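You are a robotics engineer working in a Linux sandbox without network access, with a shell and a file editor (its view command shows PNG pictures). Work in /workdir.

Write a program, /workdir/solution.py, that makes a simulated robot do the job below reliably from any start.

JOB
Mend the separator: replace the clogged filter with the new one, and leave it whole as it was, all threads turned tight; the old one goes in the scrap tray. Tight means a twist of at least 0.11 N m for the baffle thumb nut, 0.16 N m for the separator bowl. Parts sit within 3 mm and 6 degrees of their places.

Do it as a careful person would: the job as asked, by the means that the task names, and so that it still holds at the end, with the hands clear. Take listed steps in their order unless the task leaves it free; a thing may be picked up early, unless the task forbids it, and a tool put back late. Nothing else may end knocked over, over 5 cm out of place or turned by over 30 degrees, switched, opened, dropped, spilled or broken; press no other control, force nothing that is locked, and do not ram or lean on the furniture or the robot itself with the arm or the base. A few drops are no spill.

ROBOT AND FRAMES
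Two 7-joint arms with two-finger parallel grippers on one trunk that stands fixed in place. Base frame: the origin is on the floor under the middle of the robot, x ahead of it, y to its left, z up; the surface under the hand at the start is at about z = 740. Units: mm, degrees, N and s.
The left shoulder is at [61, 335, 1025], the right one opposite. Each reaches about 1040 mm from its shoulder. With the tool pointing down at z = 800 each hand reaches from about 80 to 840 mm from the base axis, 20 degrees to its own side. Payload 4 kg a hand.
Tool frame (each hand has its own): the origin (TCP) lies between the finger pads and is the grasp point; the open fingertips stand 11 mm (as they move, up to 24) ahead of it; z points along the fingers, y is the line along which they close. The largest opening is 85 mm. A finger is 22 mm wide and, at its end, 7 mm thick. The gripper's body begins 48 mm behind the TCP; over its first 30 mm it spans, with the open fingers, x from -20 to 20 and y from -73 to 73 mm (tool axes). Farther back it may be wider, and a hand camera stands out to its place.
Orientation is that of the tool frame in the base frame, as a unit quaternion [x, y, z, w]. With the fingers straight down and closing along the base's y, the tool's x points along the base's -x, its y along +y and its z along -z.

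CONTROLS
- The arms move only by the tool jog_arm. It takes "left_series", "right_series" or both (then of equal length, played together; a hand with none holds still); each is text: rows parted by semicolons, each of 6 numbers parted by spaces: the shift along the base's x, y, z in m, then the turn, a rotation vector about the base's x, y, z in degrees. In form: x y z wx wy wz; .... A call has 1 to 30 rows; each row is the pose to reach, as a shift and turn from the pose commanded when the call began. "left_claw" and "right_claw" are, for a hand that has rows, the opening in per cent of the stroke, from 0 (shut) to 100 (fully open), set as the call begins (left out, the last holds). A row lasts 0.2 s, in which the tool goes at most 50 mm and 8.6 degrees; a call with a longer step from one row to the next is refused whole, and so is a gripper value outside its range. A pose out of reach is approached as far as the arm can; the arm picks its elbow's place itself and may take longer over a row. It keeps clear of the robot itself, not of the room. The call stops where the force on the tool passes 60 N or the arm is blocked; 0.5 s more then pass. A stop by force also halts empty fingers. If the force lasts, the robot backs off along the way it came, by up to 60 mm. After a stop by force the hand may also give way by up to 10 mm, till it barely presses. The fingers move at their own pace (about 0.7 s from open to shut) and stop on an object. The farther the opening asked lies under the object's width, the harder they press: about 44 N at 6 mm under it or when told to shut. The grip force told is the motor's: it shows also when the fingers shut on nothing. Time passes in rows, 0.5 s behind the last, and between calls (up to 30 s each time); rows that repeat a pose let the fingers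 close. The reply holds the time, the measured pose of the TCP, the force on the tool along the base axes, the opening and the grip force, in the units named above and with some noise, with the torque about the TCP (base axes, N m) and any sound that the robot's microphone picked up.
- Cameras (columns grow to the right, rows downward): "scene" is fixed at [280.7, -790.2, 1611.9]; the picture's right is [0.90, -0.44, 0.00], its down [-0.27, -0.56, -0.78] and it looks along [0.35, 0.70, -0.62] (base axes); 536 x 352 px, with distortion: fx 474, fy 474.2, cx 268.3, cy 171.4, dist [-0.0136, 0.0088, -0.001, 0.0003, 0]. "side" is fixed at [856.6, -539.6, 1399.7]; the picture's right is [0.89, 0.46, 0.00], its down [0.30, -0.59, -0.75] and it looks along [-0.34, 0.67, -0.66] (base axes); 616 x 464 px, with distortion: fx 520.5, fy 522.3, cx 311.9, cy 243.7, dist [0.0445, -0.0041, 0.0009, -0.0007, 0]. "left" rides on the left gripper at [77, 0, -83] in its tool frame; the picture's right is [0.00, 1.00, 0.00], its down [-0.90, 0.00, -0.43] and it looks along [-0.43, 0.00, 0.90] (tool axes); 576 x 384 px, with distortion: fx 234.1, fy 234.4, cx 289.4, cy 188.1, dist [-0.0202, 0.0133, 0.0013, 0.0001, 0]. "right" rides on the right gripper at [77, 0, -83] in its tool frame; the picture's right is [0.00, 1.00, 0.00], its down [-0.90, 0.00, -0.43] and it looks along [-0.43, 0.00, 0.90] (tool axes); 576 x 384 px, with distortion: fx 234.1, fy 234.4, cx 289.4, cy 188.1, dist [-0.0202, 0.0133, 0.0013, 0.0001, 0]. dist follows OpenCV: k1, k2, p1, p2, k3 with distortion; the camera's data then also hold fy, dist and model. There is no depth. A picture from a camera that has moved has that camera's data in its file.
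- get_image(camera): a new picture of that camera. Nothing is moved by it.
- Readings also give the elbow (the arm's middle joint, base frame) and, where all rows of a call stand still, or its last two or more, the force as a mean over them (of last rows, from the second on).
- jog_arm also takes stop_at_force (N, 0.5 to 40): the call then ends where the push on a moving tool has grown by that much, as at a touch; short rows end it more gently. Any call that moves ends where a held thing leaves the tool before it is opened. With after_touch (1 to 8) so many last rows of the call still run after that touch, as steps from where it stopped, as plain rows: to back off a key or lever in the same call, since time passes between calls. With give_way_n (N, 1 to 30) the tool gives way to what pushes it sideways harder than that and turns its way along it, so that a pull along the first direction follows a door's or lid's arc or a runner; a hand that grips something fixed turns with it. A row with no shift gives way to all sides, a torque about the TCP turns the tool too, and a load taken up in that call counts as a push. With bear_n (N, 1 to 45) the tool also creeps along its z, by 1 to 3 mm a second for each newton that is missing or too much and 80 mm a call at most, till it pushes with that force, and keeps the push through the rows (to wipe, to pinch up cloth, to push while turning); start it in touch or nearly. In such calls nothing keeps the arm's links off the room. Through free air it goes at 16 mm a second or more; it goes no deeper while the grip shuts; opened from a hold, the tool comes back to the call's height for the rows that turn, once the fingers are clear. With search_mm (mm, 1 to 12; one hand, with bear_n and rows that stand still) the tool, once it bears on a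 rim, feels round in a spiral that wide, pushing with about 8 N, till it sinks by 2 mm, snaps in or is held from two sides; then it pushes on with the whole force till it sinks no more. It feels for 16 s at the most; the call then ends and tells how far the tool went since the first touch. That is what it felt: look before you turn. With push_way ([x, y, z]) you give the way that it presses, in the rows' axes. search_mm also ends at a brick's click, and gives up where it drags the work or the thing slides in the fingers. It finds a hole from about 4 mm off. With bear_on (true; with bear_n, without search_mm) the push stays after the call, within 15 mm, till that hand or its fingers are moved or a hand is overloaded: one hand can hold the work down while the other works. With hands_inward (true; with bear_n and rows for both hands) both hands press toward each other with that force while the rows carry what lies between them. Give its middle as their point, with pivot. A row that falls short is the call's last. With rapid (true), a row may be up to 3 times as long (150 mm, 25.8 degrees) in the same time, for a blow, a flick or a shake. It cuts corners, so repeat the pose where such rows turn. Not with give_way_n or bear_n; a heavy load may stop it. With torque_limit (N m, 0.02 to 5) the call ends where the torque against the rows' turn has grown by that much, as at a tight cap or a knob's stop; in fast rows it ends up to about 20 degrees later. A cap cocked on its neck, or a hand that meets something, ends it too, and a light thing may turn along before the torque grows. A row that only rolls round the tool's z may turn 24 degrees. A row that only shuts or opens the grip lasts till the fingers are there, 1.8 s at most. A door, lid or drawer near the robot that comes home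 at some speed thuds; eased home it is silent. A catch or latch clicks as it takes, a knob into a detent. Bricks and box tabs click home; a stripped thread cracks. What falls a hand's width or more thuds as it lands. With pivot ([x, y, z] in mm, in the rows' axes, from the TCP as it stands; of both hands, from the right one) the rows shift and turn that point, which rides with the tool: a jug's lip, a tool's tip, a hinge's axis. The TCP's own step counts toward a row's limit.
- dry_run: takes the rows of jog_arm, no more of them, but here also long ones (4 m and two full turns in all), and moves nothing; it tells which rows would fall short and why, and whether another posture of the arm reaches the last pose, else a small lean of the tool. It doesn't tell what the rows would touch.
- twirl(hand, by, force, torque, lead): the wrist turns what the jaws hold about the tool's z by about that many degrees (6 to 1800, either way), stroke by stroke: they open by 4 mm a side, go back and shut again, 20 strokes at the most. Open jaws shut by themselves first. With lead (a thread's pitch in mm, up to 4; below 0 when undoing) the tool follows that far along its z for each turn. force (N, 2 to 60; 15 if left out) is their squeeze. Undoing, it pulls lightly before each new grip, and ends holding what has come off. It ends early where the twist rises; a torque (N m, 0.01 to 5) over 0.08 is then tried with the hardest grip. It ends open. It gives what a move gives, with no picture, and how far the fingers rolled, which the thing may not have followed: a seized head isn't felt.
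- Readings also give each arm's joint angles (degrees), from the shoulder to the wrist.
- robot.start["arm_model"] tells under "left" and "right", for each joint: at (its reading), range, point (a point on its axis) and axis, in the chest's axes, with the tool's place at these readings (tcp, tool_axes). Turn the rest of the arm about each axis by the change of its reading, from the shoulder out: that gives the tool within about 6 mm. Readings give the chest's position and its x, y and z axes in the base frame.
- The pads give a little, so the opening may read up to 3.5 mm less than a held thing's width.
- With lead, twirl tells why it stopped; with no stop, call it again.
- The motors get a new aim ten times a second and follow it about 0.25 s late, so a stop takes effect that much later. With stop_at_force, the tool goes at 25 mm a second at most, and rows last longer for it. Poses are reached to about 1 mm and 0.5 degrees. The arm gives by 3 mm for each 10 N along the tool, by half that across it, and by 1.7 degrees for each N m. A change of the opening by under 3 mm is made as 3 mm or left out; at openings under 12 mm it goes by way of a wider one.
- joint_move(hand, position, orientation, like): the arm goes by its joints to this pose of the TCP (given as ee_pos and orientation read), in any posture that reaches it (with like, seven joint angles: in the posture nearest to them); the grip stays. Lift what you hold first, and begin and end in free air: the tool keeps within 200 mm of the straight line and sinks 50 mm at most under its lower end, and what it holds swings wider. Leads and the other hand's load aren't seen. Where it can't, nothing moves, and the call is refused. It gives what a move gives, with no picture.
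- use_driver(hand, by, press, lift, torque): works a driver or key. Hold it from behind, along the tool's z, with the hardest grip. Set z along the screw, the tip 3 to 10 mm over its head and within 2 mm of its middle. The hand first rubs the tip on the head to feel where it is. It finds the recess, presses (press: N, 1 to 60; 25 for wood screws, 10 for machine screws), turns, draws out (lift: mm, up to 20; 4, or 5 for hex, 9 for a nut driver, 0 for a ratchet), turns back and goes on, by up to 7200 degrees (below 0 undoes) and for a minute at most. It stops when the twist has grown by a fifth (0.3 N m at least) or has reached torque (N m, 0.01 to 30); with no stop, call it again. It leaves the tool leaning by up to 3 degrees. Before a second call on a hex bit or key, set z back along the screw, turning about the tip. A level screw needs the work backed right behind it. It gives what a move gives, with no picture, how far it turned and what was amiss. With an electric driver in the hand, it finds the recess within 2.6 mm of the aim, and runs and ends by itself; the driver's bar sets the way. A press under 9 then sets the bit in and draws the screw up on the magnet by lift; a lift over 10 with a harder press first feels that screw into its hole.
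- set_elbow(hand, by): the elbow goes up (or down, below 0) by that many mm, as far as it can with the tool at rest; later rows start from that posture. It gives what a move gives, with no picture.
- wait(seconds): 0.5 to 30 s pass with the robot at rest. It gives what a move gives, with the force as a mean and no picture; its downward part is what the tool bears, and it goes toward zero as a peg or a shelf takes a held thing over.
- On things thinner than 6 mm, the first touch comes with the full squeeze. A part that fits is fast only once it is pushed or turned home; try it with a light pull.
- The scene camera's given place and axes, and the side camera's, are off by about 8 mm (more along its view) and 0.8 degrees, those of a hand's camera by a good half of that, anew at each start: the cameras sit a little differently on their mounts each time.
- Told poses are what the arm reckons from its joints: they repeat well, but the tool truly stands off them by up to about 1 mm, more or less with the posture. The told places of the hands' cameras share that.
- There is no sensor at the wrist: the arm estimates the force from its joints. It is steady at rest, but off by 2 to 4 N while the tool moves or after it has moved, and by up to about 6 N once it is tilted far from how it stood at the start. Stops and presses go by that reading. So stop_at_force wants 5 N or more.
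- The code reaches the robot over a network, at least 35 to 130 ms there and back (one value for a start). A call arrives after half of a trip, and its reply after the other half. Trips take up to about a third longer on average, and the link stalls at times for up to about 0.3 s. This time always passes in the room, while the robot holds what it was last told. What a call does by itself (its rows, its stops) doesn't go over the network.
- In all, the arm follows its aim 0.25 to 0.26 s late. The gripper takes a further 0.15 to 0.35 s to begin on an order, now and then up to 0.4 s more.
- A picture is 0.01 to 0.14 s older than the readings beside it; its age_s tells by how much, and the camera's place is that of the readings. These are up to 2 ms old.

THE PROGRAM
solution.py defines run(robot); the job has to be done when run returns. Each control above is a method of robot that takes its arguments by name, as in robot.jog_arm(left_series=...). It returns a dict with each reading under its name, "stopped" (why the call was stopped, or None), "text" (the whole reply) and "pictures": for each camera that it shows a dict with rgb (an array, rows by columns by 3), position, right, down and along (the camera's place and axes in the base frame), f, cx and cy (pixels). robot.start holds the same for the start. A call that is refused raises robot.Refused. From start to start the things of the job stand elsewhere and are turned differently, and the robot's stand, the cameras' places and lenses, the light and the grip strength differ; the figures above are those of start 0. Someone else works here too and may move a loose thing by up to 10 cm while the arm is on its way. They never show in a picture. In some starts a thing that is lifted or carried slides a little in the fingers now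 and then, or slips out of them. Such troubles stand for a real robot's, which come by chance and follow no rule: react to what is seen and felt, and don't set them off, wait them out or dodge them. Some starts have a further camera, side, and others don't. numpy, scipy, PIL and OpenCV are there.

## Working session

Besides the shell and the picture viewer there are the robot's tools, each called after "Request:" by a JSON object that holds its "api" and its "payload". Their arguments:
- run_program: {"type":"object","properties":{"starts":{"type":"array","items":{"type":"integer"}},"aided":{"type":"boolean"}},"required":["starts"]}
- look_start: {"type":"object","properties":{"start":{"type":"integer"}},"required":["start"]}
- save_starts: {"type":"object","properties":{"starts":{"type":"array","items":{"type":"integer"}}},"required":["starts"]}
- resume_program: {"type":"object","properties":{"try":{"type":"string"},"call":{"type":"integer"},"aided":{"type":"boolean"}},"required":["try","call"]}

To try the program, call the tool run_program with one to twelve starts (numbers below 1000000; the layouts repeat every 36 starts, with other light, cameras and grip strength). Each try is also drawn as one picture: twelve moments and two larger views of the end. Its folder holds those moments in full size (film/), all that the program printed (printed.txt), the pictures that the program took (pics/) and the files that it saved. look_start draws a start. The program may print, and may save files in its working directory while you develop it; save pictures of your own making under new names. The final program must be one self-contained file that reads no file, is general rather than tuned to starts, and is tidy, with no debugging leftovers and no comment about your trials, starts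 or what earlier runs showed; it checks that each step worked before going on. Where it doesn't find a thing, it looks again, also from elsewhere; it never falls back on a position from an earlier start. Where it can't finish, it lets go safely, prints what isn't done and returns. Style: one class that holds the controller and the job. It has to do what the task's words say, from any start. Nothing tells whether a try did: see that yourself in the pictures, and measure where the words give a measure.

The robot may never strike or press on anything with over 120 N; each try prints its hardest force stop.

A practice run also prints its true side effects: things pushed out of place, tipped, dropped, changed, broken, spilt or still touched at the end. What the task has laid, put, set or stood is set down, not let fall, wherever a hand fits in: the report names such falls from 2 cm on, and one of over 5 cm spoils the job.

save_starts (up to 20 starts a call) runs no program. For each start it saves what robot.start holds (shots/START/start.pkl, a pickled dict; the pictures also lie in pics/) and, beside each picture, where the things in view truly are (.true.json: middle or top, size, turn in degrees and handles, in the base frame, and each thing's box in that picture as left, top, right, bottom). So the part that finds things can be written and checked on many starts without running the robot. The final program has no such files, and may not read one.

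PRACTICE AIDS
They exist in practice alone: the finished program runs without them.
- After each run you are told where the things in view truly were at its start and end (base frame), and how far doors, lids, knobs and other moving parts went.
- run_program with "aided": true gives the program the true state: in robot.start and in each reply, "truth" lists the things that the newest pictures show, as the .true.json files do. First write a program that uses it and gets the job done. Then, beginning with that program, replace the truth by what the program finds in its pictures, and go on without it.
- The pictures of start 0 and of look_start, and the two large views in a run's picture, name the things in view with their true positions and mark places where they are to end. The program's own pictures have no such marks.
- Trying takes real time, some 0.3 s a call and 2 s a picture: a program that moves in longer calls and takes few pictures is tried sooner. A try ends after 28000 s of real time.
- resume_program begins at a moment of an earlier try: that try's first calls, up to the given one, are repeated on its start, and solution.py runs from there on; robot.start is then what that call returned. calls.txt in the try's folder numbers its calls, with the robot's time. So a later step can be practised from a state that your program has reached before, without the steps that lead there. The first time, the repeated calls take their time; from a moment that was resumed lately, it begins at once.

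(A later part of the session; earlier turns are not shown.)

```bash
cd /workdir && sed -n 800,1200p main.py; cat dbg.py; cat lg.sh
```

```text
    # ---- getting ready

    def overview(self, hand, guess):
        """Puts that hand to work and the other aside; gives the separator's place and the view that showed it."""
        self.use('right' if hand == 'left' else 'left')
        self.stand(np.r_[300, self.shoulder[1], 1150, 0, 0])
        self.use(hand)
        self.stand(np.r_[420, 0.55 * self.shoulder[1], 1080, 0, 0])
        sweep = [self.aim + [ahead, side, 0, 0, 0] for ahead in (150, 300) for side in (0, -0.7 * self.shoulder[1])]
        for point in ([] if guess is None else [guess]) + sweep:
            self.move(self.overlooking(point, 320), 35)
            view = self.look()
            point = spot_block([view])
            if point is not None:
                return point, view
        raise RuntimeError('the separator was not found')

    def survey(self):
        """Finds the separator, chooses the hand, learns how its camera sits, and notes the loose things."""
        self.mount[:] = 0
        guess = spot_block([view_of(picture, self.mount) for picture in self.robot.start['pictures'].values()])
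        point, overview = self.overview('right', guess)
        if point[1] > 25:
            point, overview = self.overview('left', point)

        shifts = np.mgrid[-9:10:3, -9:10:3, 0:90:6].reshape(3, -1).T
        self.block = max((np.r_[point + [dx, dy, 0], turn, 0] for dx, dy, turn in shifts),
                         key=lambda pose: contrast(overview, [BLOCK_FACE], pose))
        views = [overview]
        self.calibrate(views)
        for side in (70, -70):
            self.move(np.r_[self.block[0] - 50, self.block[1] + side, MAT + 145, self.bearing(point), 5], 35)
            views.append(self.look())
        self.calibrate(views)
        self.move(self.above_head(MAT + 126, self.bearing(point) + 135), 35)
        self.reach_down(self.above_head(MAT + 90, self.aim[3]))
        views.append(self.look())
        for _ in range(3):
            self.roll(-min(90, self.roll_room(-1)))
            views.append(self.look())
        self.calibrate(views)

        self.head = max((self.head + [0, 0, 0, turn, 0] for turn in (0, 90)),
                        key=lambda pose: sum(contrast(view, PORTS, pose) for view in views))
        self.block[3] = self.head[3]
        self.away = self.head[3] % 180 - 90
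        mat, cells = map_of(overview, overview.mat, MAT)
        self.mat_edges = np.percentile(self.beyond(cells[mat > 0.5]), [0.3, 99.7])
        self.poses = {name: upright(name, self.head, PARTS[name].seat) for name in ('bowl', 'nut', 'old filter')}
        for view in views[:3]:
            self.note_loose_things(view)

    # ---- loose parts

    def grip_options(self, name):
        """Some (cost, stance) to grip a loose part; one that lies is best gripped so that it can be stood up."""
        pose = self.poses[name]
        if pose[4] == 0:
            return [(abs(tilt), gripping(name, pose, heading, tilt))
                    for tilt in range(-18, 49, 6) for heading in self.headings(pose)]
        if name != 'bowl' and direction(pose[3]) @ direction(self.bearing(pose)) > 0:
            pose[3] += 180
        options = []
        for turn in (0, 180):
            for tilt in range(LEAST_TILT, MOST_TILT + 1, 5):
                stance = gripping(name, pose, nearest_turn(pose[3] + turn, self.bearing(pose)), tilt)
                needed = upright_tilt(pose, stance)
                lean = abs(needed - np.clip(needed, LEAST_TILT, MOST_TILT)) if name != 'old filter' else 0
                options.append((min(2 * lean, 60) + 0.3 * abs(tilt), stance))
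        return options

    def pick(self, name):
        """Takes a part that stands or lies loose, looking at it from above and again between the fingers."""
        stance = self.best_stance(name, self.grip_options(name))
        self.set_gap(PARTS[name].width + 12)
        self.travel(stance + (MAT + 100 - stance[2]) * UP)
        pose = self.recheck(name)
        heading = stance[3] + (pose[3] - stance[3] + 90) % 180 - 90 if pose[4] else stance[3]
        self.reach_down(gripping(name, pose, heading, stance[4]))
        pose = self.recheck(name)
        self.squeeze(name)
        self.take(name, pose)

    def landing_options(self, spots):
        """Some (cost, stance) to set the held part down: upright if may be, else flat with its top to the robot."""
        options = []
        for tilt in self.hold.tilt + np.arange(-180, 181, 6):
            lean = self.hold.tilt - tilt
            flat = abs(lean) > 45
            wobble = abs(abs(lean) - 90 * flat)
            if wobble > 27 or not LEAST_TILT - 1 <= tilt <= MOST_TILT + 1:
                continue
            for cost, point in spots:
                floor = self.floor_at(point)
                for heading in self.headings(point):
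                    stance = off_floor(self.held, self.carrying(point, floor, heading, tilt), floor)
                    outward = np.sign(lean) * direction(heading) @ direction(self.bearing(point))
                    options.append((cost + wobble + flat * (80 + 30 * outward), stance))
        return options

    def set_down(self, spots):
        """Sets the held part down at one of spots(), after a look at the place, and sees that it stays."""
        name = self.held
        stance = self.best_stance(name, self.landing_options(spots()))
        for _ in range(3):
            self.travel(stance)
            self.note_loose_things(self.look())
            stance = self.best_stance(name, self.landing_options(spots()))
            if apart(stance, self.aim) < 8 and np.abs(stance - self.aim)[3:].max() < 5:
                break
        else:
            raise RuntimeError(f'no free place was found for the {name}')
        floor, slack = self.floor_at(self.carried(self.aim)), 6 + 0.3 * PARTS[name].height
        if not self.lower(self.foot() - floor + slack) or self.foot() > floor + slack:
            raise RuntimeError(f'the {name} did not come down where it should')
        self.release(floor)
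        self.move(self.aim + max(body(name, self.poses[name])[:, 2].max() + 30 - self.aim[2], 20) * UP)
        self.recheck(name)

    def put_aside(self):
        self.set_down(lambda: self.free_spots(self.held))

    # ---- parts on the separator

    def grip_height(self, name, foot):
        part = PARTS[name]
        return foot + part.grip + fingertip(part.width) - 8

    def reach_round(self, name):
        """Brings the open fingers round a part on the separator; gives the height of its foot."""
        foot = self.inspect(name)
        if foot is None:
            raise RuntimeError(f'the {name} is not on the separator')
        foot = np.clip(foot, PARTS[name].seat, PARTS[name].rest)
        self.reach_down(self.above_head(self.grip_height(name, foot), self.aim[3]))
        return foot

    def roll(self, by, rise=0.0, spin=21.0, **options):
        """Turns the upright tool about the stud's axis."""
        start = self.above_head(*self.aim[2:4])
        self.follow([start] + line(start, start + [0, 0, rise, by, 0], 1, spin), **options)

    def stroke(self, name, foot, by, **options):
        """Winds the open hand back, grips, and turns a threaded part by up to that much; gives the turn made."""
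        part, way = PARTS[name], np.sign(by)
        self.set_gap(part.width + 10)
        self.move(self.above_head(self.grip_height(name, foot), self.aim[3]))
        if self.roll_room(way) < abs(by):
            limit = 140 + way * (self.aim[3] - self.bearing(self.aim))
            self.roll(-way * max(min(self.roll_room(-way), limit, abs(by) - self.roll_room(way)), 0))
        self.squeeze(name)
        by, heading = way * min(self.roll_room(way), abs(by)), self.aim[3]
        self.roll(by, part.pitch * by / 360 - 0.3, **options)
        return abs(self.aim[3] - heading)

    def unscrew(self, name, foot, spare):
        """Turns a part till its thread has run out, and spare degrees more; ends gripping it."""
        part = PARTS[name]
        degrees = 360 * (part.rest - foot) / part.pitch + spare
        while degrees > 1:
            made = self.stroke(name, foot, min(degrees, STROKE))
            foot = min(foot + part.pitch * made / 360, part.rest)
            degrees -= max(made, 20)

    def take_off(self, name):
        """Frees a part from the separator and lifts it clear, seeing that the head stays in its block."""
        part = PARTS[name]
        foot = self.reach_round(name)
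        for _ in range(4):
            if part.pitch:
                self.unscrew(name, foot, 500)
            else:
                self.squeeze(name)
            foot = part.rest
            self.take(name, upright(name, self.measured(), foot))
            self.move(self.aim + 9 * UP, 3)
            if not self.head_lifted(self.look()):
                self.move(self.aim + (STUD_TOP + 6 - self.foot()) * UP, 10)
                return
            self.lower(11)
            self.release(foot)
        raise RuntimeError(f'the {name} does not come off')

    def gauge_slide(self):
        """Touches the stud's top with the held part's foot, to learn how far it has slid along the fingers."""
        part, heading, tilt = PARTS[self.held], *self.aim[3:]
        self.move(self.carrying(self.head + (part.radius - 6) * direction(heading + 90), self.foot(), heading, tilt))
        if not self.lower(self.foot() - STUD_TOP + 3 + 0.3 * part.height):
            raise RuntimeError(f'the {self.held} did not touch the stud')
        self.hold.offset[2] += (self.foot() - STUD_TOP) / np.cos(np.radians(tilt))

    def lay_on(self, name):
        """Brings the held part onto the stud or the thread, trying places round it till it sinks, and lets go."""
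        part, tilt = PARTS[name], self.hold.tilt
        stance = self.best_stance(name, [(0, self.carrying(self.head, STUD_TOP + 10, heading, tilt))
                                         for heading in self.headings(self.head)])
        self.travel(stance)
        self.refind_head(self.look())
        self.gauge_slide()
        rings = ((0, [0]), (1.2, range(0, 360, 60)), (2.3, range(30, 390, 30)))
        for miss in [radius * direction(stance[3] + turn) for radius, turns in rings for turn in turns]:
            foot = max(self.foot(), part.mouth) + 3
            self.move(self.aim + (foot - self.foot()) * UP)
            self.settle(self.carrying(self.head + miss, foot, stance[3], tilt), 0.35)
            if self.lower(self.foot() - part.rest + 5) and self.foot() < part.rest + 2.2:
                self.release(part.rest)
                return
        raise RuntimeError(f'the {name} does not go on')

    def tighten(self, name):
        """Screws a part down till three strokes in a row stall at once; false if they don't, or it then stands high."""
        part = PARTS[name]
        depth, stalls = self.reach_round(name), 0
        while stalls < 3 and depth > part.seat - 5 * part.pitch:
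            torque = 0.3 if depth > part.seat - 2.5 * part.pitch else part.tight + 0.08
            spin = 21 if depth > part.seat + 2 * part.pitch else 12
            made = self.stroke(name, max(depth, part.seat), -STROKE, spin=spin, torque_limit=torque)
            stalls = stalls + 1 if self.now['stopped'] and made < 75 else 0
            depth -= part.pitch * max(made, 30) / 360
        foot = self.inspect(name)
        if foot is None:
            raise RuntimeError(f'the {name} is not on the separator')
        return stalls == 3 and foot < part.seat + 2

    # ---- the job

    def park(self, name):
        if self.on_stud(self.poses[name]):
            self.take_off(name)
            self.put_aside()

    def scrap(self, name):
        if self.tray is None and not self.search(self.block, lambda: self.tray is not None):
            raise RuntimeError('the scrap tray was not found')
        if not self.in_tray(self.poses[name]):
            if self.on_stud(self.poses[name]):
                self.take_off(name)
            else:
                self.pick(name)
            self.set_down(lambda: [(0, self.tray)])
            self.locate(name)
        if not self.in_tray(self.poses[name]):
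            raise RuntimeError(f'the {name} is not in the tray')

    def fit_part(self, name):
        for _ in range(3):
            if self.poses[name][4]:
                self.pick(name)
                self.put_aside()
        if self.poses[name][4]:
            raise RuntimeError(f'the {name} could not be stood up')
        if not self.on_stud(self.poses[name]):
            self.pick(name)
            self.lay_on(name)
        if not PARTS[name].pitch:
            if self.inspect(name) is None:
                raise RuntimeError(f'the {name} is not on the separator')
        elif not self.tighten(name):
            self.park(name)
            raise RuntimeError(f'the {name} did not screw down tight')

    def let_go(self):
        """Sets down what is held, or opens where the fingers are, and lifts the hand clear."""
        if self.held:
            self.put_aside()
        self.rest()
        self.resync()
        self.set_gap(float(self.read('finger_gap')) + 10)
        self.move(self.aim + max(MAT + 145 - self.aim[2], 0) * UP)

    def attempt(self, step, *names):
        """Does a step, and begins it anew from a fresh look at its part where it goes wrong."""
        for count, turn in enumerate((0, 0, 35, -35, 0, 20, -20, 0)):
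            try:
                if count:
                    self.let_go()
                for name in names:
                    if count or name not in self.poses:
                        self.locate(name, turn)
                return step(*names)
            except (RuntimeError, self.robot.Refused) as error:
                reason = error
        raise RuntimeError(reason)

    def finish(self):
        """Leaves nothing in the hand and the hand well clear, whatever went before."""
        for last_try in (False, False, True):
            with suppress(RuntimeError, self.robot.Refused):
                if self.held and last_try:
                    self.lower(self.foot() - TABLE)
                    self.release(self.foot())
                self.let_go()
                self.move(self.overlooking(self.aim, 320), 35)
                return

    def run(self):
        steps = [('find the separator', self.survey),
                 ('take the bowl off', self.park, 'bowl'),
                 ('take the nut off', self.park, 'nut'),
                 ('put the old filter in the scrap tray', self.scrap, 'old filter'),
                 ('fit the new filter', self.fit_part, 'new filter'),
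                 ('screw the nut on tight', self.fit_part, 'nut'),
                 ('screw the bowl on tight', self.fit_part, 'bowl')]
        try:
            while steps:
                self.attempt(*steps[0][1:])
                steps.pop(0)
            print('The filter is replaced; the nut and the bowl are tight.')
        except Exception as error:
            print(f'Stopped: {error}. Not done: {", ".join(step[0] for step in steps)}.')
        self.finish()


def run(robot):
    SeparatorJob(robot).run()


# ======== development wrapper ========
import pickle, time, traceback, copy
np.set_printoptions(precision=2, suppress=True, linewidth=220)
class Spy:
    def __init__(s, robot, job): s.r=robot; s.job=job; s.start=robot.start; s.Refused=robot.Refused; s.n=0; s.truth={}; s.pic=None
    def __getattr__(s, name):
        f=getattr(s.r,name)
        def call(**kw):
            r=f(**kw); s.n+=1; j=s.job[0]
            for t in r.get('truth',[]): s.truth[t['name']]=t
            if name=='get_image': s.pic=r['pictures'][kw['camera']]; s.fresh=[t['name'] for t in r.get('truth',[])]
            elif j.hand and 'clock' in r:
                h=j.hand
                extra=[l for l in r['text'].split('\n') if not l.startswith(('clock','left_','right_','chest','right joints','left joints','stops so far'))]
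                if j.held and TN[j.held] in s.truth:
                    t=s.truth[TN[j.held]]; o=Rotation.from_quat(r[h+'_orientation']).inv().apply(np.array(t['centre'])-r[h+'_ee_pos'])-j.hold.offset
                    extra=[f"HOLD {j.held[:3]} {np.round(o,1)} tilt {t['tilt']}"]+extra
                rows=[v.count(';')+1 for k,v in kw.items() if k.endswith('series')]
                print(f"      #{s.n} {name}{rows} t={r['clock']} p={r[h+'_ee_pos']} F={r[h+'_force']} Tz={r[h+'_torque'][2]} gap={r[h+'_finger_gap']}/{r[h+'_finger_force']} j={[round(x) for x in r[h+'_joint angles']]}",{k:v for k,v in kw.items() if not k.endswith('series')} if name=='jog_arm' else '',extra or '',file=LOG,flush=True)
            return r
        return call
LOG=open('log.txt','w')
TN={'bowl':'separator bowl','nut':'baffle thumb nut','old filter':'clogged filter','new filter':'new filter'}
def log(*a): print(*a,file=LOG,flush=True)
class Dev(SeparatorJob):
    def look(self):
        v=super().look(); v.n=self.robot.n
        st={k:copy.deepcopy(x) for k,x in self.__dict__.items() if k not in('robot','now')}
        st['now']={k:x for k,x in self.now.items() if k not in('pictures','truth')}
        pic=dict(self.robot.pic); pic['rgb']=cv2.imencode('.png',pic['rgb'])[1]
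        pickle.dump(dict(pic=pic,state=st,truth={k:t for k,t in self.robot.truth.items() if k in self.robot.fresh},stack=[f.name for f in traceback.extract_stack() if f.name!='g'][-7:-1]),open(f'look{v.n:03d}.pkl','wb'))
        log(f'   LOOK {v.n}',self.measured(),[(k,self.robot.truth[n]['centre'],self.robot.truth[n]['tilt']) for k,n in TN.items() if n in self.robot.fresh])
        return v
def traced(name,show=None):
    f=getattr(SeparatorJob,name)
    def g(self,*a,**k):
        args=[x for x in a if isinstance(x,(str,int,float))]
        if not show: log(f'> {name}',args,'call',self.robot.n)
        try: r=f(self,*a,**k)
        except Exception as e:
            if not hasattr(e,'seen'):
                e.seen=1; log('!!',self.robot.n,repr(e)); print('!!',self.robot.n,str(e)[:90])
                if not isinstance(e,RuntimeError): log(traceback.format_exc())
            raise
        log(f'< {name}',args,r,show(self) if show else '')
        return r
    setattr(Dev,name,g)
for n in 'survey take_off park scrap fit_part pick lay_on tighten locate set_down let_go inspect'.split(): traced(n)
traced('calibrate',lambda s:(s.mount,s.block,s.head))
traced('refind_head',lambda s:s.head)
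traced('gauge_slide',lambda s:s.hold.offset)
traced('take',lambda s:(s.hold.offset,round(s.hold.tilt,1)))
traced('note_loose_things',lambda s:(s.poses,s.tray))
traced('lower',lambda s:s.foot() if s.held else '')
for n in 'head_lifted seen_on_stud best_stance recheck stroke'.split(): traced(n,lambda s:'')
def run(robot):
    box_=[None]; job=Dev(Spy(robot,box_)); box_[0]=job; t=time.process_time()
    try: DEV(job) if 'DEV' in globals() else job.run()
    except Exception:
        log(traceback.format_exc()); print(traceback.format_exc()[-120:])
    print('cpu',round(time.process_time()-t))
#!/bin/bash
# lg.sh run from to : condensed log
f=runs/$1/log.txt
awk -v a=${2:-0} -v b=${3:-9999} '{ if (match($0,/^ +#[0-9]+/)) {n=substr($1,2)+0}; if (n>=a && n<=b) print }' $f | sed -E "s/ j=\[[^]]*\]//; s/np\.float64//g; s/array//g; s/the force on the tool changed.*/F/; s/ +/ /g; s/'(right|left)_claw'/claw/; s/([0-9]\.[0-9]{2})[0-9]+/\1/g" | cut -c1-${W:-200}
```

```bash
cd /workdir && ls runs | tail -12; W=230 ./lg.sh 020_start19 385 432 2>/dev/null | head -120
```

```text
019_start1
019_start13
019_start2
019_start5
019_start6
019_start9
020_start1
020_start19
020_start2
020_start30
020_start35
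020_start6
 #385 wait[] t=662.0 p=[665.4, 2.6, 888.3] F=[-6.7, 2.3, 5.0] Tz=0.08 gap=38.7/27.8 ['HOLD bow [-14.2 -0.5 14.3] tilt 43']
 #386 jog_arm[1] t=662.8 p=[666.7, -0.0, 886.8] F=[-7.5, 0.0, 5.8] Tz=0.2 gap=38.7/27.7 {} ['HOLD bow [-14.7 -0.3 13.8] tilt 44']
 #387 wait[] t=663.8 p=[666.8, -0.2, 886.7] F=[-7.3, -0.2, 5.2] Tz=0.21 gap=38.7/28.2 ['HOLD bow [-13.9 -0.1 13.7] tilt 44']
 #388 jog_arm[1] t=664.6 p=[667.0, 0.1, 886.6] F=[-5.5, -1.5, 4.0] Tz=0.17 gap=38.7/27.4 {} ['HOLD bow [-14.3 0.1 13.5] tilt 45']
 #389 wait[] t=665.6 p=[666.9, 0.3, 886.5] F=[-5.9, -1.1, 4.0] Tz=0.17 gap=38.7/27.7 ['HOLD bow [-14.3 0.3 13.4] tilt 45']
 #390 jog_arm[1] t=666.4 p=[666.6, 0.4, 886.5] F=[-4.5, -2.1, 3.6] Tz=0.18 gap=38.7/28.5 {} ['HOLD bow [-15.1 0. 13.3] tilt 45']
 #391 wait[] t=667.5 p=[666.2, 0.5, 886.1] F=[-4.9, -2.1, 3.5] Tz=0.17 gap=38.7/27.5 ['HOLD bow [-14.2 -0.5 13. ] tilt 45']
 #392 jog_arm[1] t=668.3 p=[666.6, 1.0, 886.0] F=[-4.2, -2.2, 3.5] Tz=0.14 gap=38.7/27.9 {} ['HOLD bow [-14.5 -0.2 13. ] tilt 46']
 #393 wait[] t=669.3 p=[666.4, 1.2, 886.1] F=[-4.2, -1.4, 3.5] Tz=0.14 gap=38.7/28.0 ['HOLD bow [-14.5 0.1 14.1] tilt 46']
 #394 jog_arm[24] t=670.9 p=[666.3, 2.5, 884.8] F=[-2.6, 0.0, 1.5] Tz=0.04 gap=38.7/27.3 {'stop_at_force': 6} ['HOLD bow [-15.4 -0.2 11.8] tilt 50', "stopped in row 5 (right hand): F
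 #395 jog_arm[24] t=672.4 p=[666.1, 3.3, 884.9] F=[-2.2, -0.3, 1.0] Tz=0.05 gap=38.7/28.0 {'stop_at_force': 6} ['HOLD bow [-15.2 -0.1 11.9] tilt 50', "stopped in row 5 (right hand): F
< lower [(51.48)] True 833.60
 #396 jog_arm[1] t=673.1 p=[666.4, 4.2, 887.8] F=[-1.4, -0.4, -1.1] Tz=0.02 gap=38.7/27.6 {} ['HOLD bow [-15.4 -0.4 12.8] tilt 50']
 #397 jog_arm[1] t=673.9 p=[667.4, 2.3, 887.4] F=[-1.3, -0.1, -1.2] Tz=0.04 gap=38.7/28.2 {} ['HOLD bow [-15.5 -0.3 12.4] tilt 50']
 #398 wait[] t=674.9 p=[667.3, 2.4, 887.4] F=[-1.3, -0.3, -1.2] Tz=0.04 gap=38.7/28.4 ['HOLD bow [-15.4 -0.1 12.4] tilt 50']
 #399 jog_arm[1] t=675.7 p=[667.0, 1.9, 888.2] F=[-1.3, 0.8, -0.5] Tz=-0.02 gap=38.7/28.0 {} ['HOLD bow [-15.5 0.3 12.1] tilt 50']
 #400 wait[] t=676.7 p=[666.8, 2.2, 888.0] F=[-1.5, 1.1, -0.8] Tz=-0.03 gap=38.7/27.6 ['HOLD bow [-14.9 -0.2 11.9] tilt 50']
 #401 jog_arm[24] t=678.6 p=[666.0, 1.7, 884.4] F=[-0.8, 0.5, 0.8] Tz=0.11 gap=38.7/27.7 {'stop_at_force': 6} ['HOLD bow [-15.3 0.2 12.4] tilt 50', "stopped in row 7 (right hand): F
 #402 jog_arm[24] t=680.0 p=[666.6, 2.0, 884.6] F=[-3.3, 0.9, 1.3] Tz=0.03 gap=38.7/28.0 {'stop_at_force': 6} ['HOLD bow [-15.2 0.4 12.5] tilt 50', "stopped in row 4 (right hand): F
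< lower [(53.48)] True 833.33
 #403 jog_arm[1] t=680.7 p=[667.3, 1.3, 887.8] F=[-0.9, 0.1, -0.1] Tz=-0.03 gap=38.7/28.1 {} ['HOLD bow [-14.9 0.2 12.6] tilt 49']
 #404 jog_arm[1] t=681.5 p=[666.3, 1.8, 887.5] F=[-1.5, 0.0, 0.4] Tz=-0.02 gap=38.7/28.2 {} ['HOLD bow [-15.2 -0.4 12.4] tilt 50']
 #405 wait[] t=682.5 p=[666.4, 1.8, 887.5] F=[-1.5, 0.1, 0.4] Tz=-0.01 gap=38.7/28.1 ['HOLD bow [-15.4 -0.5 12.4] tilt 50']
 #406 jog_arm[1] t=683.4 p=[666.3, 3.0, 888.0] F=[-0.2, 1.2, 0.6] Tz=0.04 gap=38.7/27.2 {} ['HOLD bow [-15.7 0.1 12. ] tilt 50']
 #407 wait[] t=684.4 p=[665.9, 3.0, 887.1] F=[-0.5, 1.2, -0.3] Tz=0.09 gap=38.7/27.5 ['HOLD bow [-14.9 -0.6 12.1] tilt 50']
 #408 jog_arm[1] t=685.2 p=[665.8, 3.1, 888.1] F=[0.0, 1.1, -0.7] Tz=0.07 gap=38.7/27.7 {} ['HOLD bow [-14.8 -0.5 12.1] tilt 50']
 #409 wait[] t=686.2 p=[665.8, 3.1, 888.1] F=[-0.2, 0.9, -0.4] Tz=0.08 gap=38.7/28.0 ['HOLD bow [-14.8 -0.5 12.1] tilt 50']
 #410 jog_arm[1] t=687.0 p=[665.6, 2.0, 887.0] F=[-1.1, -0.4, -0.6] Tz=0.22 gap=38.7/28.0 {} ['HOLD bow [-15.5 -0.4 12. ] tilt 50']
 #411 wait[] t=688.0 p=[665.6, 2.2, 887.0] F=[-1.0, -0.2, -0.5] Tz=0.22 gap=38.7/27.7 ['HOLD bow [-15.6 -0.2 12. ] tilt 50']
 #412 jog_arm[1] t=688.7 p=[666.0, 3.0, 888.2] F=[-2.0, 0.2, -0.9] Tz=0.09 gap=38.7/27.9 {} ['HOLD bow [-15.2 -0.5 12.1] tilt 50']
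 #413 wait[] t=689.8 p=[665.8, 3.0, 887.9] F=[-1.9, -0.1, -0.8] Tz=0.08 gap=38.7/27.8 ['HOLD bow [-15. -0.4 12.8] tilt 50']
 #414 jog_arm[24] t=691.7 p=[665.1, 2.3, 884.0] F=[-2.5, 0.3, 0.1] Tz=0.2 gap=38.7/28.1 {'stop_at_force': 6} ['HOLD bow [-15.3 -0.2 11.9] tilt 50', "stopped in row 7 (right hand): F
 #415 jog_arm[24] t=693.3 p=[665.2, 2.5, 884.1] F=[-1.8, -0.4, 0.3] Tz=0.06 gap=38.7/27.9 {'stop_at_force': 6} ['HOLD bow [-15.6 -0.1 12. ] tilt 50', "stopped in row 5 (right hand): F
< lower [(53.30)] True 832.76
 #416 jog_arm[1] t=694.0 p=[665.8, 2.5, 886.7] F=[-1.1, 0.6, -0.1] Tz=-0.03 gap=38.7/27.8 {} ['HOLD bow [-15.3 0.1 12.6] tilt 50']
 #417 jog_arm[1] t=694.8 p=[665.8, 2.3, 886.4] F=[-1.7, 0.1, 0.0] Tz=0.19 gap=38.7/28.0 {} ['HOLD bow [-14.9 -0.3 12.4] tilt 50']
 #418 wait[] t=695.8 p=[665.8, 2.5, 886.8] F=[-2.0, 0.1, 0.2] Tz=0.18 gap=38.7/27.9 ['HOLD bow [-15.1 -0.1 12.7] tilt 50']
 #419 jog_arm[1] t=696.6 p=[664.6, 1.9, 886.4] F=[-1.1, -0.1, -0.2] Tz=0.14 gap=38.7/27.5 {} ['HOLD bow [-15.3 -0.7 12.5] tilt 51']
 #420 wait[] t=697.6 p=[664.7, 1.9, 886.6] F=[-1.0, 0.0, -0.4] Tz=0.15 gap=38.7/28.1 ['HOLD bow [-15.4 -0.8 12.6] tilt 51']
 #421 jog_arm[24] t=699.6 p=[664.1, 1.8, 882.2] F=[-1.1, -0.8, 0.3] Tz=0.22 gap=38.7/27.9 {'stop_at_force': 6} ['HOLD bow [-15.3 0.3 12.3] tilt 51', "stopped in row 7 (right hand): F
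 #422 jog_arm[24] t=701.0 p=[664.4, 1.4, 882.5] F=[-0.9, 0.3, 0.4] Tz=0.21 gap=38.7/28.4 {'stop_at_force': 6} ['HOLD bow [-15.5 0. 12.5] tilt 50', "stopped in row 5 (right hand): F
< lower [(51.93)] True 831.22
 #423 jog_arm[1] t=701.8 p=[665.2, 1.9, 885.4] F=[-1.9, 1.3, 1.0] Tz=0.07 gap=38.7/27.5 {} ['HOLD bow [-15.3 -0.5 12.3] tilt 50']
 #424 jog_arm[1] t=702.5 p=[665.4, 1.5, 885.2] F=[-1.2, 0.9, 0.7] Tz=0.03 gap=38.7/27.2 {} ['HOLD bow [-15.5 -0.4 12.2] tilt 50']
 #425 wait[] t=703.5 p=[665.5, 1.4, 885.3] F=[-0.8, 0.9, 0.7] Tz=0.03 gap=38.7/27.8 ['HOLD bow [-15.6 -0.6 12.3] tilt 50']
 #426 jog_arm[1] t=704.3 p=[665.2, 0.2, 885.2] F=[-1.4, -0.1, -0.9] Tz=-0.02 gap=38.7/27.4 {} ['HOLD bow [-15.4 -0.4 12.1] tilt 50']
 #427 wait[] t=705.3 p=[665.2, 0.3, 884.9] F=[-1.4, -0.1, -0.8] Tz=-0.02 gap=38.7/28.2 ['HOLD bow [-15.5 -0.3 11.8] tilt 50']
 #428 jog_arm[1] t=706.1 p=[664.1, 0.5, 885.9] F=[-0.3, -0.2, -0.6] Tz=-0.02 gap=38.7/27.7 {} ['HOLD bow [-14.8 -0.6 11.9] tilt 50']
 #429 wait[] t=707.1 p=[664.3, 0.5, 886.0] F=[-0.5, -0.2, -0.3] Tz=-0.03 gap=38.7/28.1 ['HOLD bow [-15.5 0.1 12. ] tilt 50']
 #430 jog_arm[1] t=707.9 p=[665.6, 1.5, 885.8] F=[-1.7, 0.3, -0.6] Tz=0.02 gap=38.7/27.9 {} ['HOLD bow [-15.9 -0.3 12.7] tilt 50']
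 #431 wait[] t=708.9 p=[665.6, 1.4, 885.7] F=[-1.7, 0.1, -0.8] Tz=0.02 gap=38.7/27.4 ['HOLD bow [-15.9 -0.4 12.6] tilt 50']
 #432 jog_arm[1] t=709.7 p=[664.3, 1.1, 884.3] F=[-1.1, -0.4, -1.0] Tz=0.07 gap=38.7/27.4 {} ['HOLD bow [-15.8 0.2 12.3] tilt 50']
```

```bash
cd /workdir && W=260 ./lg.sh 020_start19 325 384 2>/dev/null | head -120
```

```text
 #325 jog_arm[1] t=552.4 p=[665.7, 1.0, 848.3] F=[-1.1, -0.1, -1.1] Tz=0.03 gap=35.6/0.1 {} 
 #326 jog_arm[14] t=557.2 p=[665.3, 0.6, 847.4] F=[-0.2, 0.5, 0.4] Tz=0.06 gap=35.6/0.1 {} 
 #327 jog_arm[1] t=558.6 p=[665.1, 0.9, 848.8] F=[-1.0, 1.1, 1.1] Tz=0.02 gap=25.5/25.8 {claw: 18.82} 
 #328 jog_arm[13] t=563.6 p=[665.5, 0.5, 847.9] F=[-2.1, -1.6, 3.0] Tz=-0.02 gap=25.2/24.7 {'torque_limit': 0.3} 
< stroke ['nut', (822.87), -280.0] 251.6 
 #329 jog_arm[1] t=564.8 p=[665.1, 0.8, 846.6] F=[-1.5, 0.2, 0.6] Tz=-0.03 gap=36.4/0.1 {claw: 42.35} 
 #330 jog_arm[1] t=565.5 p=[665.2, 0.7, 846.9] F=[-1.6, 0.3, 0.6] Tz=-0.03 gap=36.4/0.1 {} 
 #331 jog_arm[13] t=570.4 p=[665.7, 1.1, 847.7] F=[-0.9, 0.2, 0.2] Tz=-0.08 gap=36.4/0.0 {} 
 #332 jog_arm[1] t=571.5 p=[665.7, 0.9, 847.5] F=[-1.1, 0.1, 0.8] Tz=-0.05 gap=26.0/27.1 {claw: 18.82} 
 #333 jog_arm[22] t=577.7 p=[665.3, 0.5, 846.5] F=[-2.0, 0.6, 0.1] Tz=0.21 gap=26.0/27.2 {'torque_limit': 0.3} 
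< stroke ['nut', (822.00), -280.0] 251.5 
 #334 jog_arm[1] t=578.9 p=[665.4, 0.6, 846.7] F=[-1.9, 1.1, 0.1] Tz=0.22 gap=35.9/0.0 {claw: 42.35} 
 #335 jog_arm[1] t=579.6 p=[665.3, 0.5, 846.5] F=[-1.5, 1.1, 0.1] Tz=0.22 gap=35.9/0.0 {} 
 #336 jog_arm[14] t=585.0 p=[665.5, 1.0, 846.7] F=[-0.7, -1.0, 1.3] Tz=-0.08 gap=35.9/0.0 {} 
 #337 jog_arm[1] t=586.1 p=[665.3, 0.9, 846.9] F=[-1.6, -2.1, 1.3] Tz=-0.05 gap=25.5/25.0 {claw: 18.82} 
 #338 jog_arm[24] t=592.7 p=[665.4, 1.0, 846.2] F=[-1.8, -1.6, 0.8] Tz=-0.01 gap=25.5/25.2 {'torque_limit': 0.3} 
< stroke ['nut', (821.12), -280.0] 264.5 
 #339 jog_arm[1] t=593.8 p=[665.3, 1.2, 845.4] F=[-1.8, 0.1, 1.2] Tz=0.07 gap=35.6/0.0 {claw: 42.35} 
 #340 jog_arm[1] t=594.5 p=[665.3, 1.1, 845.6] F=[-1.9, 0.1, 1.4] Tz=0.07 gap=35.6/0.2 {} 
 #341 jog_arm[14] t=599.9 p=[665.3, 0.9, 845.9] F=[-1.9, 1.2, -0.6] Tz=0.25 gap=35.6/0.0 {} 
 #342 jog_arm[1] t=601.2 p=[665.1, 1.0, 845.5] F=[-1.9, 1.3, -0.8] Tz=0.25 gap=25.5/25.8 {claw: 18.82} 
 #343 jog_arm[24] t=607.8 p=[665.7, 0.8, 845.1] F=[-1.4, -0.1, 0.7] Tz=0.22 gap=26.0/26.5 {'torque_limit': 0.3} 
< stroke ['nut', (820.21), -280.0] 266.3 
 #344 jog_arm[1] t=608.9 p=[665.6, 0.9, 845.1] F=[-2.1, 0.3, 0.6] Tz=0.1 gap=35.9/0.0 {claw: 42.35} 
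 #345 jog_arm[1] t=609.6 p=[665.6, 0.9, 845.1] F=[-2.3, 0.5, 0.6] Tz=0.1 gap=35.9/0.1 {} 
 #346 jog_arm[14] t=615.2 p=[665.6, 0.4, 845.2] F=[-2.9, -0.6, -0.5] Tz=0.12 gap=35.9/0.1 {} 
 #347 jog_arm[1] t=616.5 p=[665.1, 1.1, 845.3] F=[-2.9, -0.2, -0.5] Tz=0.12 gap=26.0/25.8 {claw: 18.82} 
 #348 jog_arm[24] t=617.8 p=[664.7, 1.4, 845.1] F=[-2.3, 0.7, -1.2] Tz=-0.09 gap=25.5/25.0 {'torque_limit': 0.3} ['stopped in row 4 (right hand): the torque grew by the amount asked; the commanded pose is now the measured one']
< stroke ['nut', 820.0, -280.0] 16.56 
 #349 jog_arm[1] t=619.0 p=[664.7, 1.4, 845.1] F=[-1.8, 0.6, -1.1] Tz=0.02 gap=35.9/0.1 {claw: 42.35} 
 #350 jog_arm[1] t=619.8 p=[665.6, 1.2, 845.5] F=[-1.4, -0.2, -0.7] Tz=-0.01 gap=35.9/0.1 {} 
 #351 jog_arm[3] t=621.0 p=[666.1, 1.3, 844.9] F=[-0.9, 1.2, -1.2] Tz=0.11 gap=35.9/0.1 {} 
 #352 jog_arm[1] t=622.2 p=[665.8, 0.8, 846.0] F=[-1.8, -0.9, 0.8] Tz=0.04 gap=26.0/26.0 {claw: 18.82} 
 #353 jog_arm[24] t=623.7 p=[665.4, 1.2, 845.8] F=[-2.3, -0.7, -1.1] Tz=0.05 gap=25.5/24.8 {'torque_limit': 0.3} ['stopped in row 4 (right hand): the torque grew by the amount asked; the commanded pose is now the measured one']
< stroke ['nut', 820.0, -280.0] 23.85 
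 #354 jog_arm[1] t=624.8 p=[665.4, 1.2, 845.9] F=[-2.2, -0.9, -1.0] Tz=0.07 gap=36.4/0.1 {claw: 42.35} 
 #355 jog_arm[1] t=625.6 p=[665.3, 1.1, 845.7] F=[-2.1, -0.9, -1.0] Tz=0.07 gap=36.4/0.1 {} 
 #356 jog_arm[3] t=626.7 p=[666.0, 0.6, 845.5] F=[-1.2, -0.4, -1.4] Tz=0.08 gap=36.4/0.1 {} 
 #357 jog_arm[1] t=627.9 p=[666.0, 0.4, 845.5] F=[-1.2, -0.5, -0.9] Tz=0.08 gap=25.5/26.9 {claw: 18.82} 
 #358 jog_arm[24] t=629.3 p=[665.4, 0.7, 845.4] F=[-0.4, 0.7, -0.4] Tz=0.08 gap=25.2/25.6 {'torque_limit': 0.3} ['stopped in row 4 (right hand): the torque grew by the amount asked; the commanded pose is now the measured one']
< stroke ['nut', 820.0, -280.0] 23.07 
> inspect ['nut'] call 358
 #359 jog_arm[1] t=630.5 p=[665.4, 0.6, 845.5] F=[-0.1, 0.8, -0.3] Tz=0.12 gap=38.5/0.1 {claw: 44.70} 
 #360 jog_arm[1] t=631.2 p=[665.7, 0.4, 864.6] F=[-1.4, 0.6, -0.3] Tz=0.06 gap=38.5/0.1 {} 
 #361 jog_arm[2] t=632.1 p=[665.7, 0.4, 865.0] F=[-1.4, 0.8, 0.1] Tz=0.06 gap=38.5/0.1 {} 
 #362 wait[] t=633.2 p=[665.6, 0.4, 864.9] F=[-1.3, 0.5, 0.1] Tz=0.06 gap=38.5/0.2 
 LOOK 363 [665.6 0.4 864.9 133.84 -0.04] [('bowl', [635.0, -119.0, 783.0], 0), ('nut', [665.0, 1.0, 826.0], 0), ('old filter', [671.0, 235.0, 765.0], 0), ('new filter', [666.0, 1.0, 807.0], 0)]
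< refind_head [] None [665.98 1. 784. 90.64 0. ]
< seen_on_stud ['nut'] 819.88 
< inspect ['nut'] 819.88 
< tighten ['nut'] True 
< fit_part ['nut'] None 
> fit_part ['bowl'] call 363
> pick ['bowl'] call 363
< best_stance ['bowl'] [ 635.18 -118.75 783.64 29.95 0. ] 
 #364 jog_arm[1] t=634.5 p=[665.6, 0.4, 864.9] F=[-1.4, 0.6, 0.4] Tz=0.06 gap=52.5/0.1 {claw: 61.17} 
 #365 jog_arm[16] t=638.2 p=[635.5, -119.4, 847.9] F=[-0.6, 0.7, -0.4] Tz=0.04 gap=52.5/0.0 {} 
 #366 wait[] t=639.3 p=[635.3, -119.1, 847.8] F=[-0.4, 0.4, -0.3] Tz=0.04 gap=52.5/0.1 
 LOOK 367 [ 635.3 -119.1 847.8 30.13 0. ] [('bowl', [635.0, -119.0, 783.0], 0), ('nut', [665.0, 1.0, 826.0], 0), ('old filter', [671.0, 235.0, 765.0], 0), ('new filter', [666.0, 1.0, 807.0], 0)]
< recheck ['bowl'] [ 635.3 -118.65 783.25 0. 0. ] 
 #368 jog_arm[1] t=640.1 p=[635.3, -119.1, 847.9] F=[-0.2, 0.3, -0.3] Tz=0.04 gap=52.5/0.1 {} 
 #369 wait[] t=641.2 p=[635.3, -119.1, 847.8] F=[-0.3, 0.6, -0.4] Tz=0.04 gap=52.5/0.0 
 #370 jog_arm[13] t=644.3 p=[635.3, -118.2, 782.9] F=[-2.5, 0.1, 0.2] Tz=0.18 gap=52.5/0.0 {'stop_at_force': 8} 
 #371 wait[] t=645.4 p=[635.3, -118.2, 783.6] F=[-2.2, 0.2, 0.4] Tz=0.18 gap=52.5/0.0 
 #372 wait[] t=646.4 p=[635.3, -118.3, 783.5] F=[-2.4, 0.1, 0.2] Tz=0.18 gap=52.5/0.1 
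 LOOK 373 [ 635.3 -118.3 783.5 30.13 0. ] [('bowl', [635.0, -119.0, 783.0], 0), ('nut', [665.0, 1.0, 826.0], 0), ('old filter', [671.0, 235.0, 765.0], 0), ('new filter', [666.0, 1.0, 807.0], 0)]
< recheck ['bowl'] [ 635.57 -118.41 783.25 0. 0. ] 
 #374 jog_arm[1] t=648.3 p=[635.4, -118.5, 784.2] F=[-2.1, 1.8, 2.5] Tz=-0.08 gap=38.7/28.3 {claw: 35.29} 
< take ['bowl'] None (([0.19, 0. , 0.95]), (0.1))
< pick ['bowl'] None 
> lay_on ['bowl'] call 374
< best_stance ['bowl'] [665.81 0.9 878.15 29.95 0.14] 
 #375 jog_arm[2] t=649.3 p=[635.7, -118.8, 818.5] F=[-1.4, -0.3, 0.6] Tz=0.03 gap=38.7/28.7 {} ['HOLD bow [-1.8 -0.7 33.5] tilt 0']
 #376 jog_arm[12] t=652.2 p=[663.8, -1.4, 891.7] F=[-5.1, -3.9, 3.0] Tz=-0.06 gap=38.7/27.7 {} ['HOLD bow [-12. -0.6 30.9] tilt 37']
 #377 wait[] t=653.3 p=[664.1, -1.4, 891.8] F=[-4.5, -3.8, 2.6] Tz=-0.06 gap=38.7/28.4 ['HOLD bow [-12.7 0.1 31. ] tilt 37']
 LOOK 378 [664.1 -1.4 891.8 29.8 -0.64] [('bowl', [653.0, -8.0, 860.0], 37), ('nut', [666.0, 5.0, 827.0], 4), ('old filter', [671.0, 236.0, 765.0], 0), ('new filter', [666.0, 4.0, 808.0], 4)]
< refind_head [] None [666.1 1.53 784. 90. 0. ]
 #379 jog_arm[1] t=654.1 p=[657.3, 15.4, 891.3] F=[-4.4, 1.1, -0.9] Tz=-0.04 gap=38.7/27.9 {} ['HOLD bow [-12.2 0.5 30.4] tilt 37']
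 #380 jog_arm[24] t=656.4 p=[656.8, 14.6, 884.8] F=[-3.3, 1.5, -0.1] Tz=-0.07 gap=38.7/27.6 {'stop_at_force': 6} ['HOLD bow [-12.3 -0.4 30.9] tilt 37', "stopped in row 9 (right hand): F
 #381 jog_arm[24] t=658.0 p=[656.3, 15.1, 883.3] F=[-3.9, 0.8, 1.2] Tz=-0.01 gap=38.7/28.1 {'stop_at_force': 6} ['HOLD bow [-12. 0.2 31.4] tilt 37', "stopped in row 5 (right hand): F
 #382 jog_arm[24] t=659.5 p=[656.3, 14.8, 883.3] F=[-3.7, 0.6, 0.3] Tz=0.01 gap=38.7/28.2 {'stop_at_force': 6} ['HOLD bow [-12. 0.1 31.4] tilt 37', "stopped in row 5 (right hand): F
< lower [(47.17)] True 847.06
< gauge_slide [] None [ 0.19 0. 16.02]
 #383 jog_arm[1] t=660.2 p=[657.8, 14.1, 886.2] F=[-3.6, 1.1, 0.1] Tz=0.01 gap=38.7/28.2 {} ['HOLD bow [-12.6 -0.2 16.2] tilt 37']
 #384 jog_arm[1] t=661.0 p=[661.8, 7.2, 888.3] F=[-9.5, 6.0, 4.3] Tz=0.1 gap=38.7/27.4 {} ['HOLD bow [-13.5 -0.1 15.3] tilt 40']
```

```bash
cd /workdir && cat holds.py; ls runs | sed 's/_start.*//' | uniq -c; for r in 012 013 014 015 016 017 018 019 020; do echo "== $r"; python3 holds.py $r 2>&1 | cut -c1-200 | head -30; done
```

```text
import re,glob,sys
for f in sorted(glob.glob(f'runs/{sys.argv[1]}_*/log.txt')):
    prev=None; out=''
    for l in open(f):
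        if l.startswith('< take'): prev=None
        m=re.search(r'#(\d+).*gap=(\S+).*HOLD (\w+) \[(.*?)\] tilt (\S+?)[\'"]',l)
        if m:
            o=[float(x) for x in m.group(4).split()]
            if prev is not None and (max(abs(a-b) for a,b in zip(o,prev[1]))>1.8 or abs(float(m.group(5))-prev[2])>3):
                out+=f'\n   #{m.group(1)} {m.group(3)} {prev[1]} {prev[2]} -> {o} {m.group(5)} gap {m.group(2)}'
                prev=None
            if prev is None: prev=(m.group(3),o,float(m.group(5)))
    if out: print(f,out)
      1 003
      1 004
      1 005
      1 006
      1 007
      1 008
      1 009
      1 010
      1 011
      1 012
     12 013
      6 014
      3 015
      3 016
      8 017
      8 018
      6 019
      6 020
== 012
== 013
== 014
== 015
== 016
== 017
runs/017_start0/log.txt 
   #156 old [-0.4, 0.1, 0.2] 0.0 -> [-0.3, -0.2, 0.0] 18 gap 21.2/35.4
runs/017_start1/log.txt 
   #138 old [-0.6, -0.7, 0.4] 0.0 -> [-0.3, -0.5, 0.5] 6 gap 22.0/38.6
runs/017_start2/log.txt 
   #139 old [-0.4, 0.0, -0.6] 0.0 -> [-0.6, -0.2, 0.2] 18 gap 21.1/25.2
runs/017_start3/log.txt 
   #138 old [0.3, -0.3, 0.3] 0.0 -> [0.3, 0.1, -0.0] 12 gap 21.3/38.1
runs/017_start4/log.txt 
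   #139 old [-0.5, -0.1, 0.0] 0.0 -> [-0.5, 0.7, -0.7] 6 gap 22.0/28.8
runs/017_start5/log.txt 
   #139 old [-0.4, 0.1, -0.2] 0.0 -> [-0.8, -0.1, 0.1] 24 gap 22.1/22.5
runs/017_start6/log.txt 
   #141 old [0.2, -0.2, -0.2] 0.0 -> [-0.1, 0.4, 0.2] 18 gap 21.3/21.8
runs/017_start7/log.txt 
   #137 old [1.3, 0.8, -0.1] 0.0 -> [0.4, 1.3, 0.1] 18 gap 22.0/30.6
== 018
runs/018_start0/log.txt 
   #95 new [-0.2, -0.2, 0.0] 0.0 -> [-11.1, 9.8, 22.4] 0 gap 12.4/0.1
   #169 new [-0.6, -0.4, -0.1] 0.0 -> [-12.3, 30.3, 51.7] 0 gap 11.5/0.1
runs/018_start10/log.txt 
   #72 bow [1.5, -1.1, -0.5] 0.0 -> [2.3, 0.9, -0.2] 0 gap 38.7/36.5
runs/018_start13/log.txt 
   #266 new [1.1, -0.1, -0.0] 0.0 -> [0.7, -0.6, -2.0] 0 gap 21.3/28.1
   #319 bow [0.1, -0.8, 0.3] 0.0 -> [-20.0, 25.8, 53.2] 0 gap 30.4/0.0
runs/018_start14/log.txt 
   #101 new [0.3, 0.7, 0.0] 0.0 -> [0.0, 0.9, -2.6] 0 gap 21.2/29.6
   #223 bow [0.3, 1.0, 0.3] 0.0 -> [0.1, 1.2, 17.9] 1 gap 38.8/33.9
   #320 bow [-0.0, 0.6, -0.8] 0.0 -> [-0.1, 1.1, 9.3] 1 gap 38.8/33.7
runs/018_start9/log.txt 
   #73 bow [-1.2, 1.1, -0.1] 0.0 -> [-1.3, -1.1, -0.0] 0 gap 39.6/34.9
   #261 bow [-0.4, -0.7, -0.7] 0.0 -> [-4.2, 26.2, 50.0] 32 gap 30.4/0.0
   #289 new [-0.4, -0.4, -0.0] 0.0 -> [0.2, -0.6, -3.4] 0 gap 21.1/36.6
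   #305 new [0.2, -0.6, -3.4] 0.0 -> [-0.3, -1.0, -6.5] 1 gap 21.1/36.5
== 019
runs/019_start13/log.txt 
   #173 old [0.1, -0.8, 0.1] 0.0 -> [-0.1, -1.0, -0.0] 18 gap 21.3/28.5
runs/019_start2/log.txt 
   #174 old [0.6, -0.5, -0.1] 1.0 -> [0.3, -0.3, -0.8] 18 gap 21.8/26.7
runs/019_start6/log.txt 
   #170 old [0.2, 0.4, -0.3] 0.0 -> [0.1, -0.0, -0.2] 18 gap 21.9/22.4
runs/019_start9/log.txt 
   #152 nut [-0.0, 0.6, -0.0] 0.0 -> [-1.0, -1.7, 0.0] 0 gap 25.2/42.2
   #171 old [1.3, -0.9, -0.2] 0.0 -> [0.3, -1.4, 0.3] 18 gap 21.1/35.0
== 020
runs/020_start1/log.txt 
   #198 old [-0.1, 0.3, -0.4] 1.0 -> [0.1, 0.1, -0.5] 7 gap 22.0/37.9
runs/020_start19/log.txt 
   #199 old [-1.1, -0.8, 0.4] 0.0 -> [-0.8, 0.0, 0.6] 24 gap 21.3/25.1
   #376 bow [-1.8, -0.7, 33.5] 0.0 -> [-12.0, -0.6, 30.9] 37 gap 38.7/27.7
   #383 bow [-12.0, -0.6, 30.9] 37.0 -> [-12.6, -0.2, 16.2] 37 gap 38.7/28.2
   #385 bow [-12.6, -0.2, 16.2] 37.0 -> [-14.2, -0.5, 14.3] 43 gap 38.7/27.8
   #394 bow [-14.2, -0.5, 14.3] 43.0 -> [-15.4, -0.2, 11.8] 50 gap 38.7/27.3
   #621 bow [-0.7, 0.1, 1.3] 91.0 -> [-0.6, -0.3, 0.8] 19 gap 41.6/28.8
runs/020_start2/log.txt 
   #161 nut [-0.3, -0.2, 0.1] 0.0 -> [1.6, 8.0, 29.9] 0 gap 16.0/0.0
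   #185 old [0.9, -0.0, -0.2] 0.0 -> [0.9, -0.5, -0.0] 18 gap 21.1/24.8
   #357 bow [0.2, 0.2, -0.5] 0.0 -> [0.4, 0.1, 17.6] 1 gap 38.4/24.2
   #363 bow [0.4, 0.1, 17.6] 1.0 -> [0.2, -0.1, -0.2] 1 gap 38.4/24.6
runs/020_start30/log.txt 
   #227 new [1.0, 1.1, -0.6] 0.0 -> [0.8, 1.1, -3.2] 0 gap 21.2/31.2
   #229 new [0.8, 1.1, -3.2] 0.0 -> [0.3, 1.0, -0.2] 0 gap 21.2/31.5
runs/020_start6/log.txt 
   #286 old [0.9, 0.3, -0.5] 0.0 -> [1.5, -0.6, 0.2] 18 gap 21.9/24.1
```

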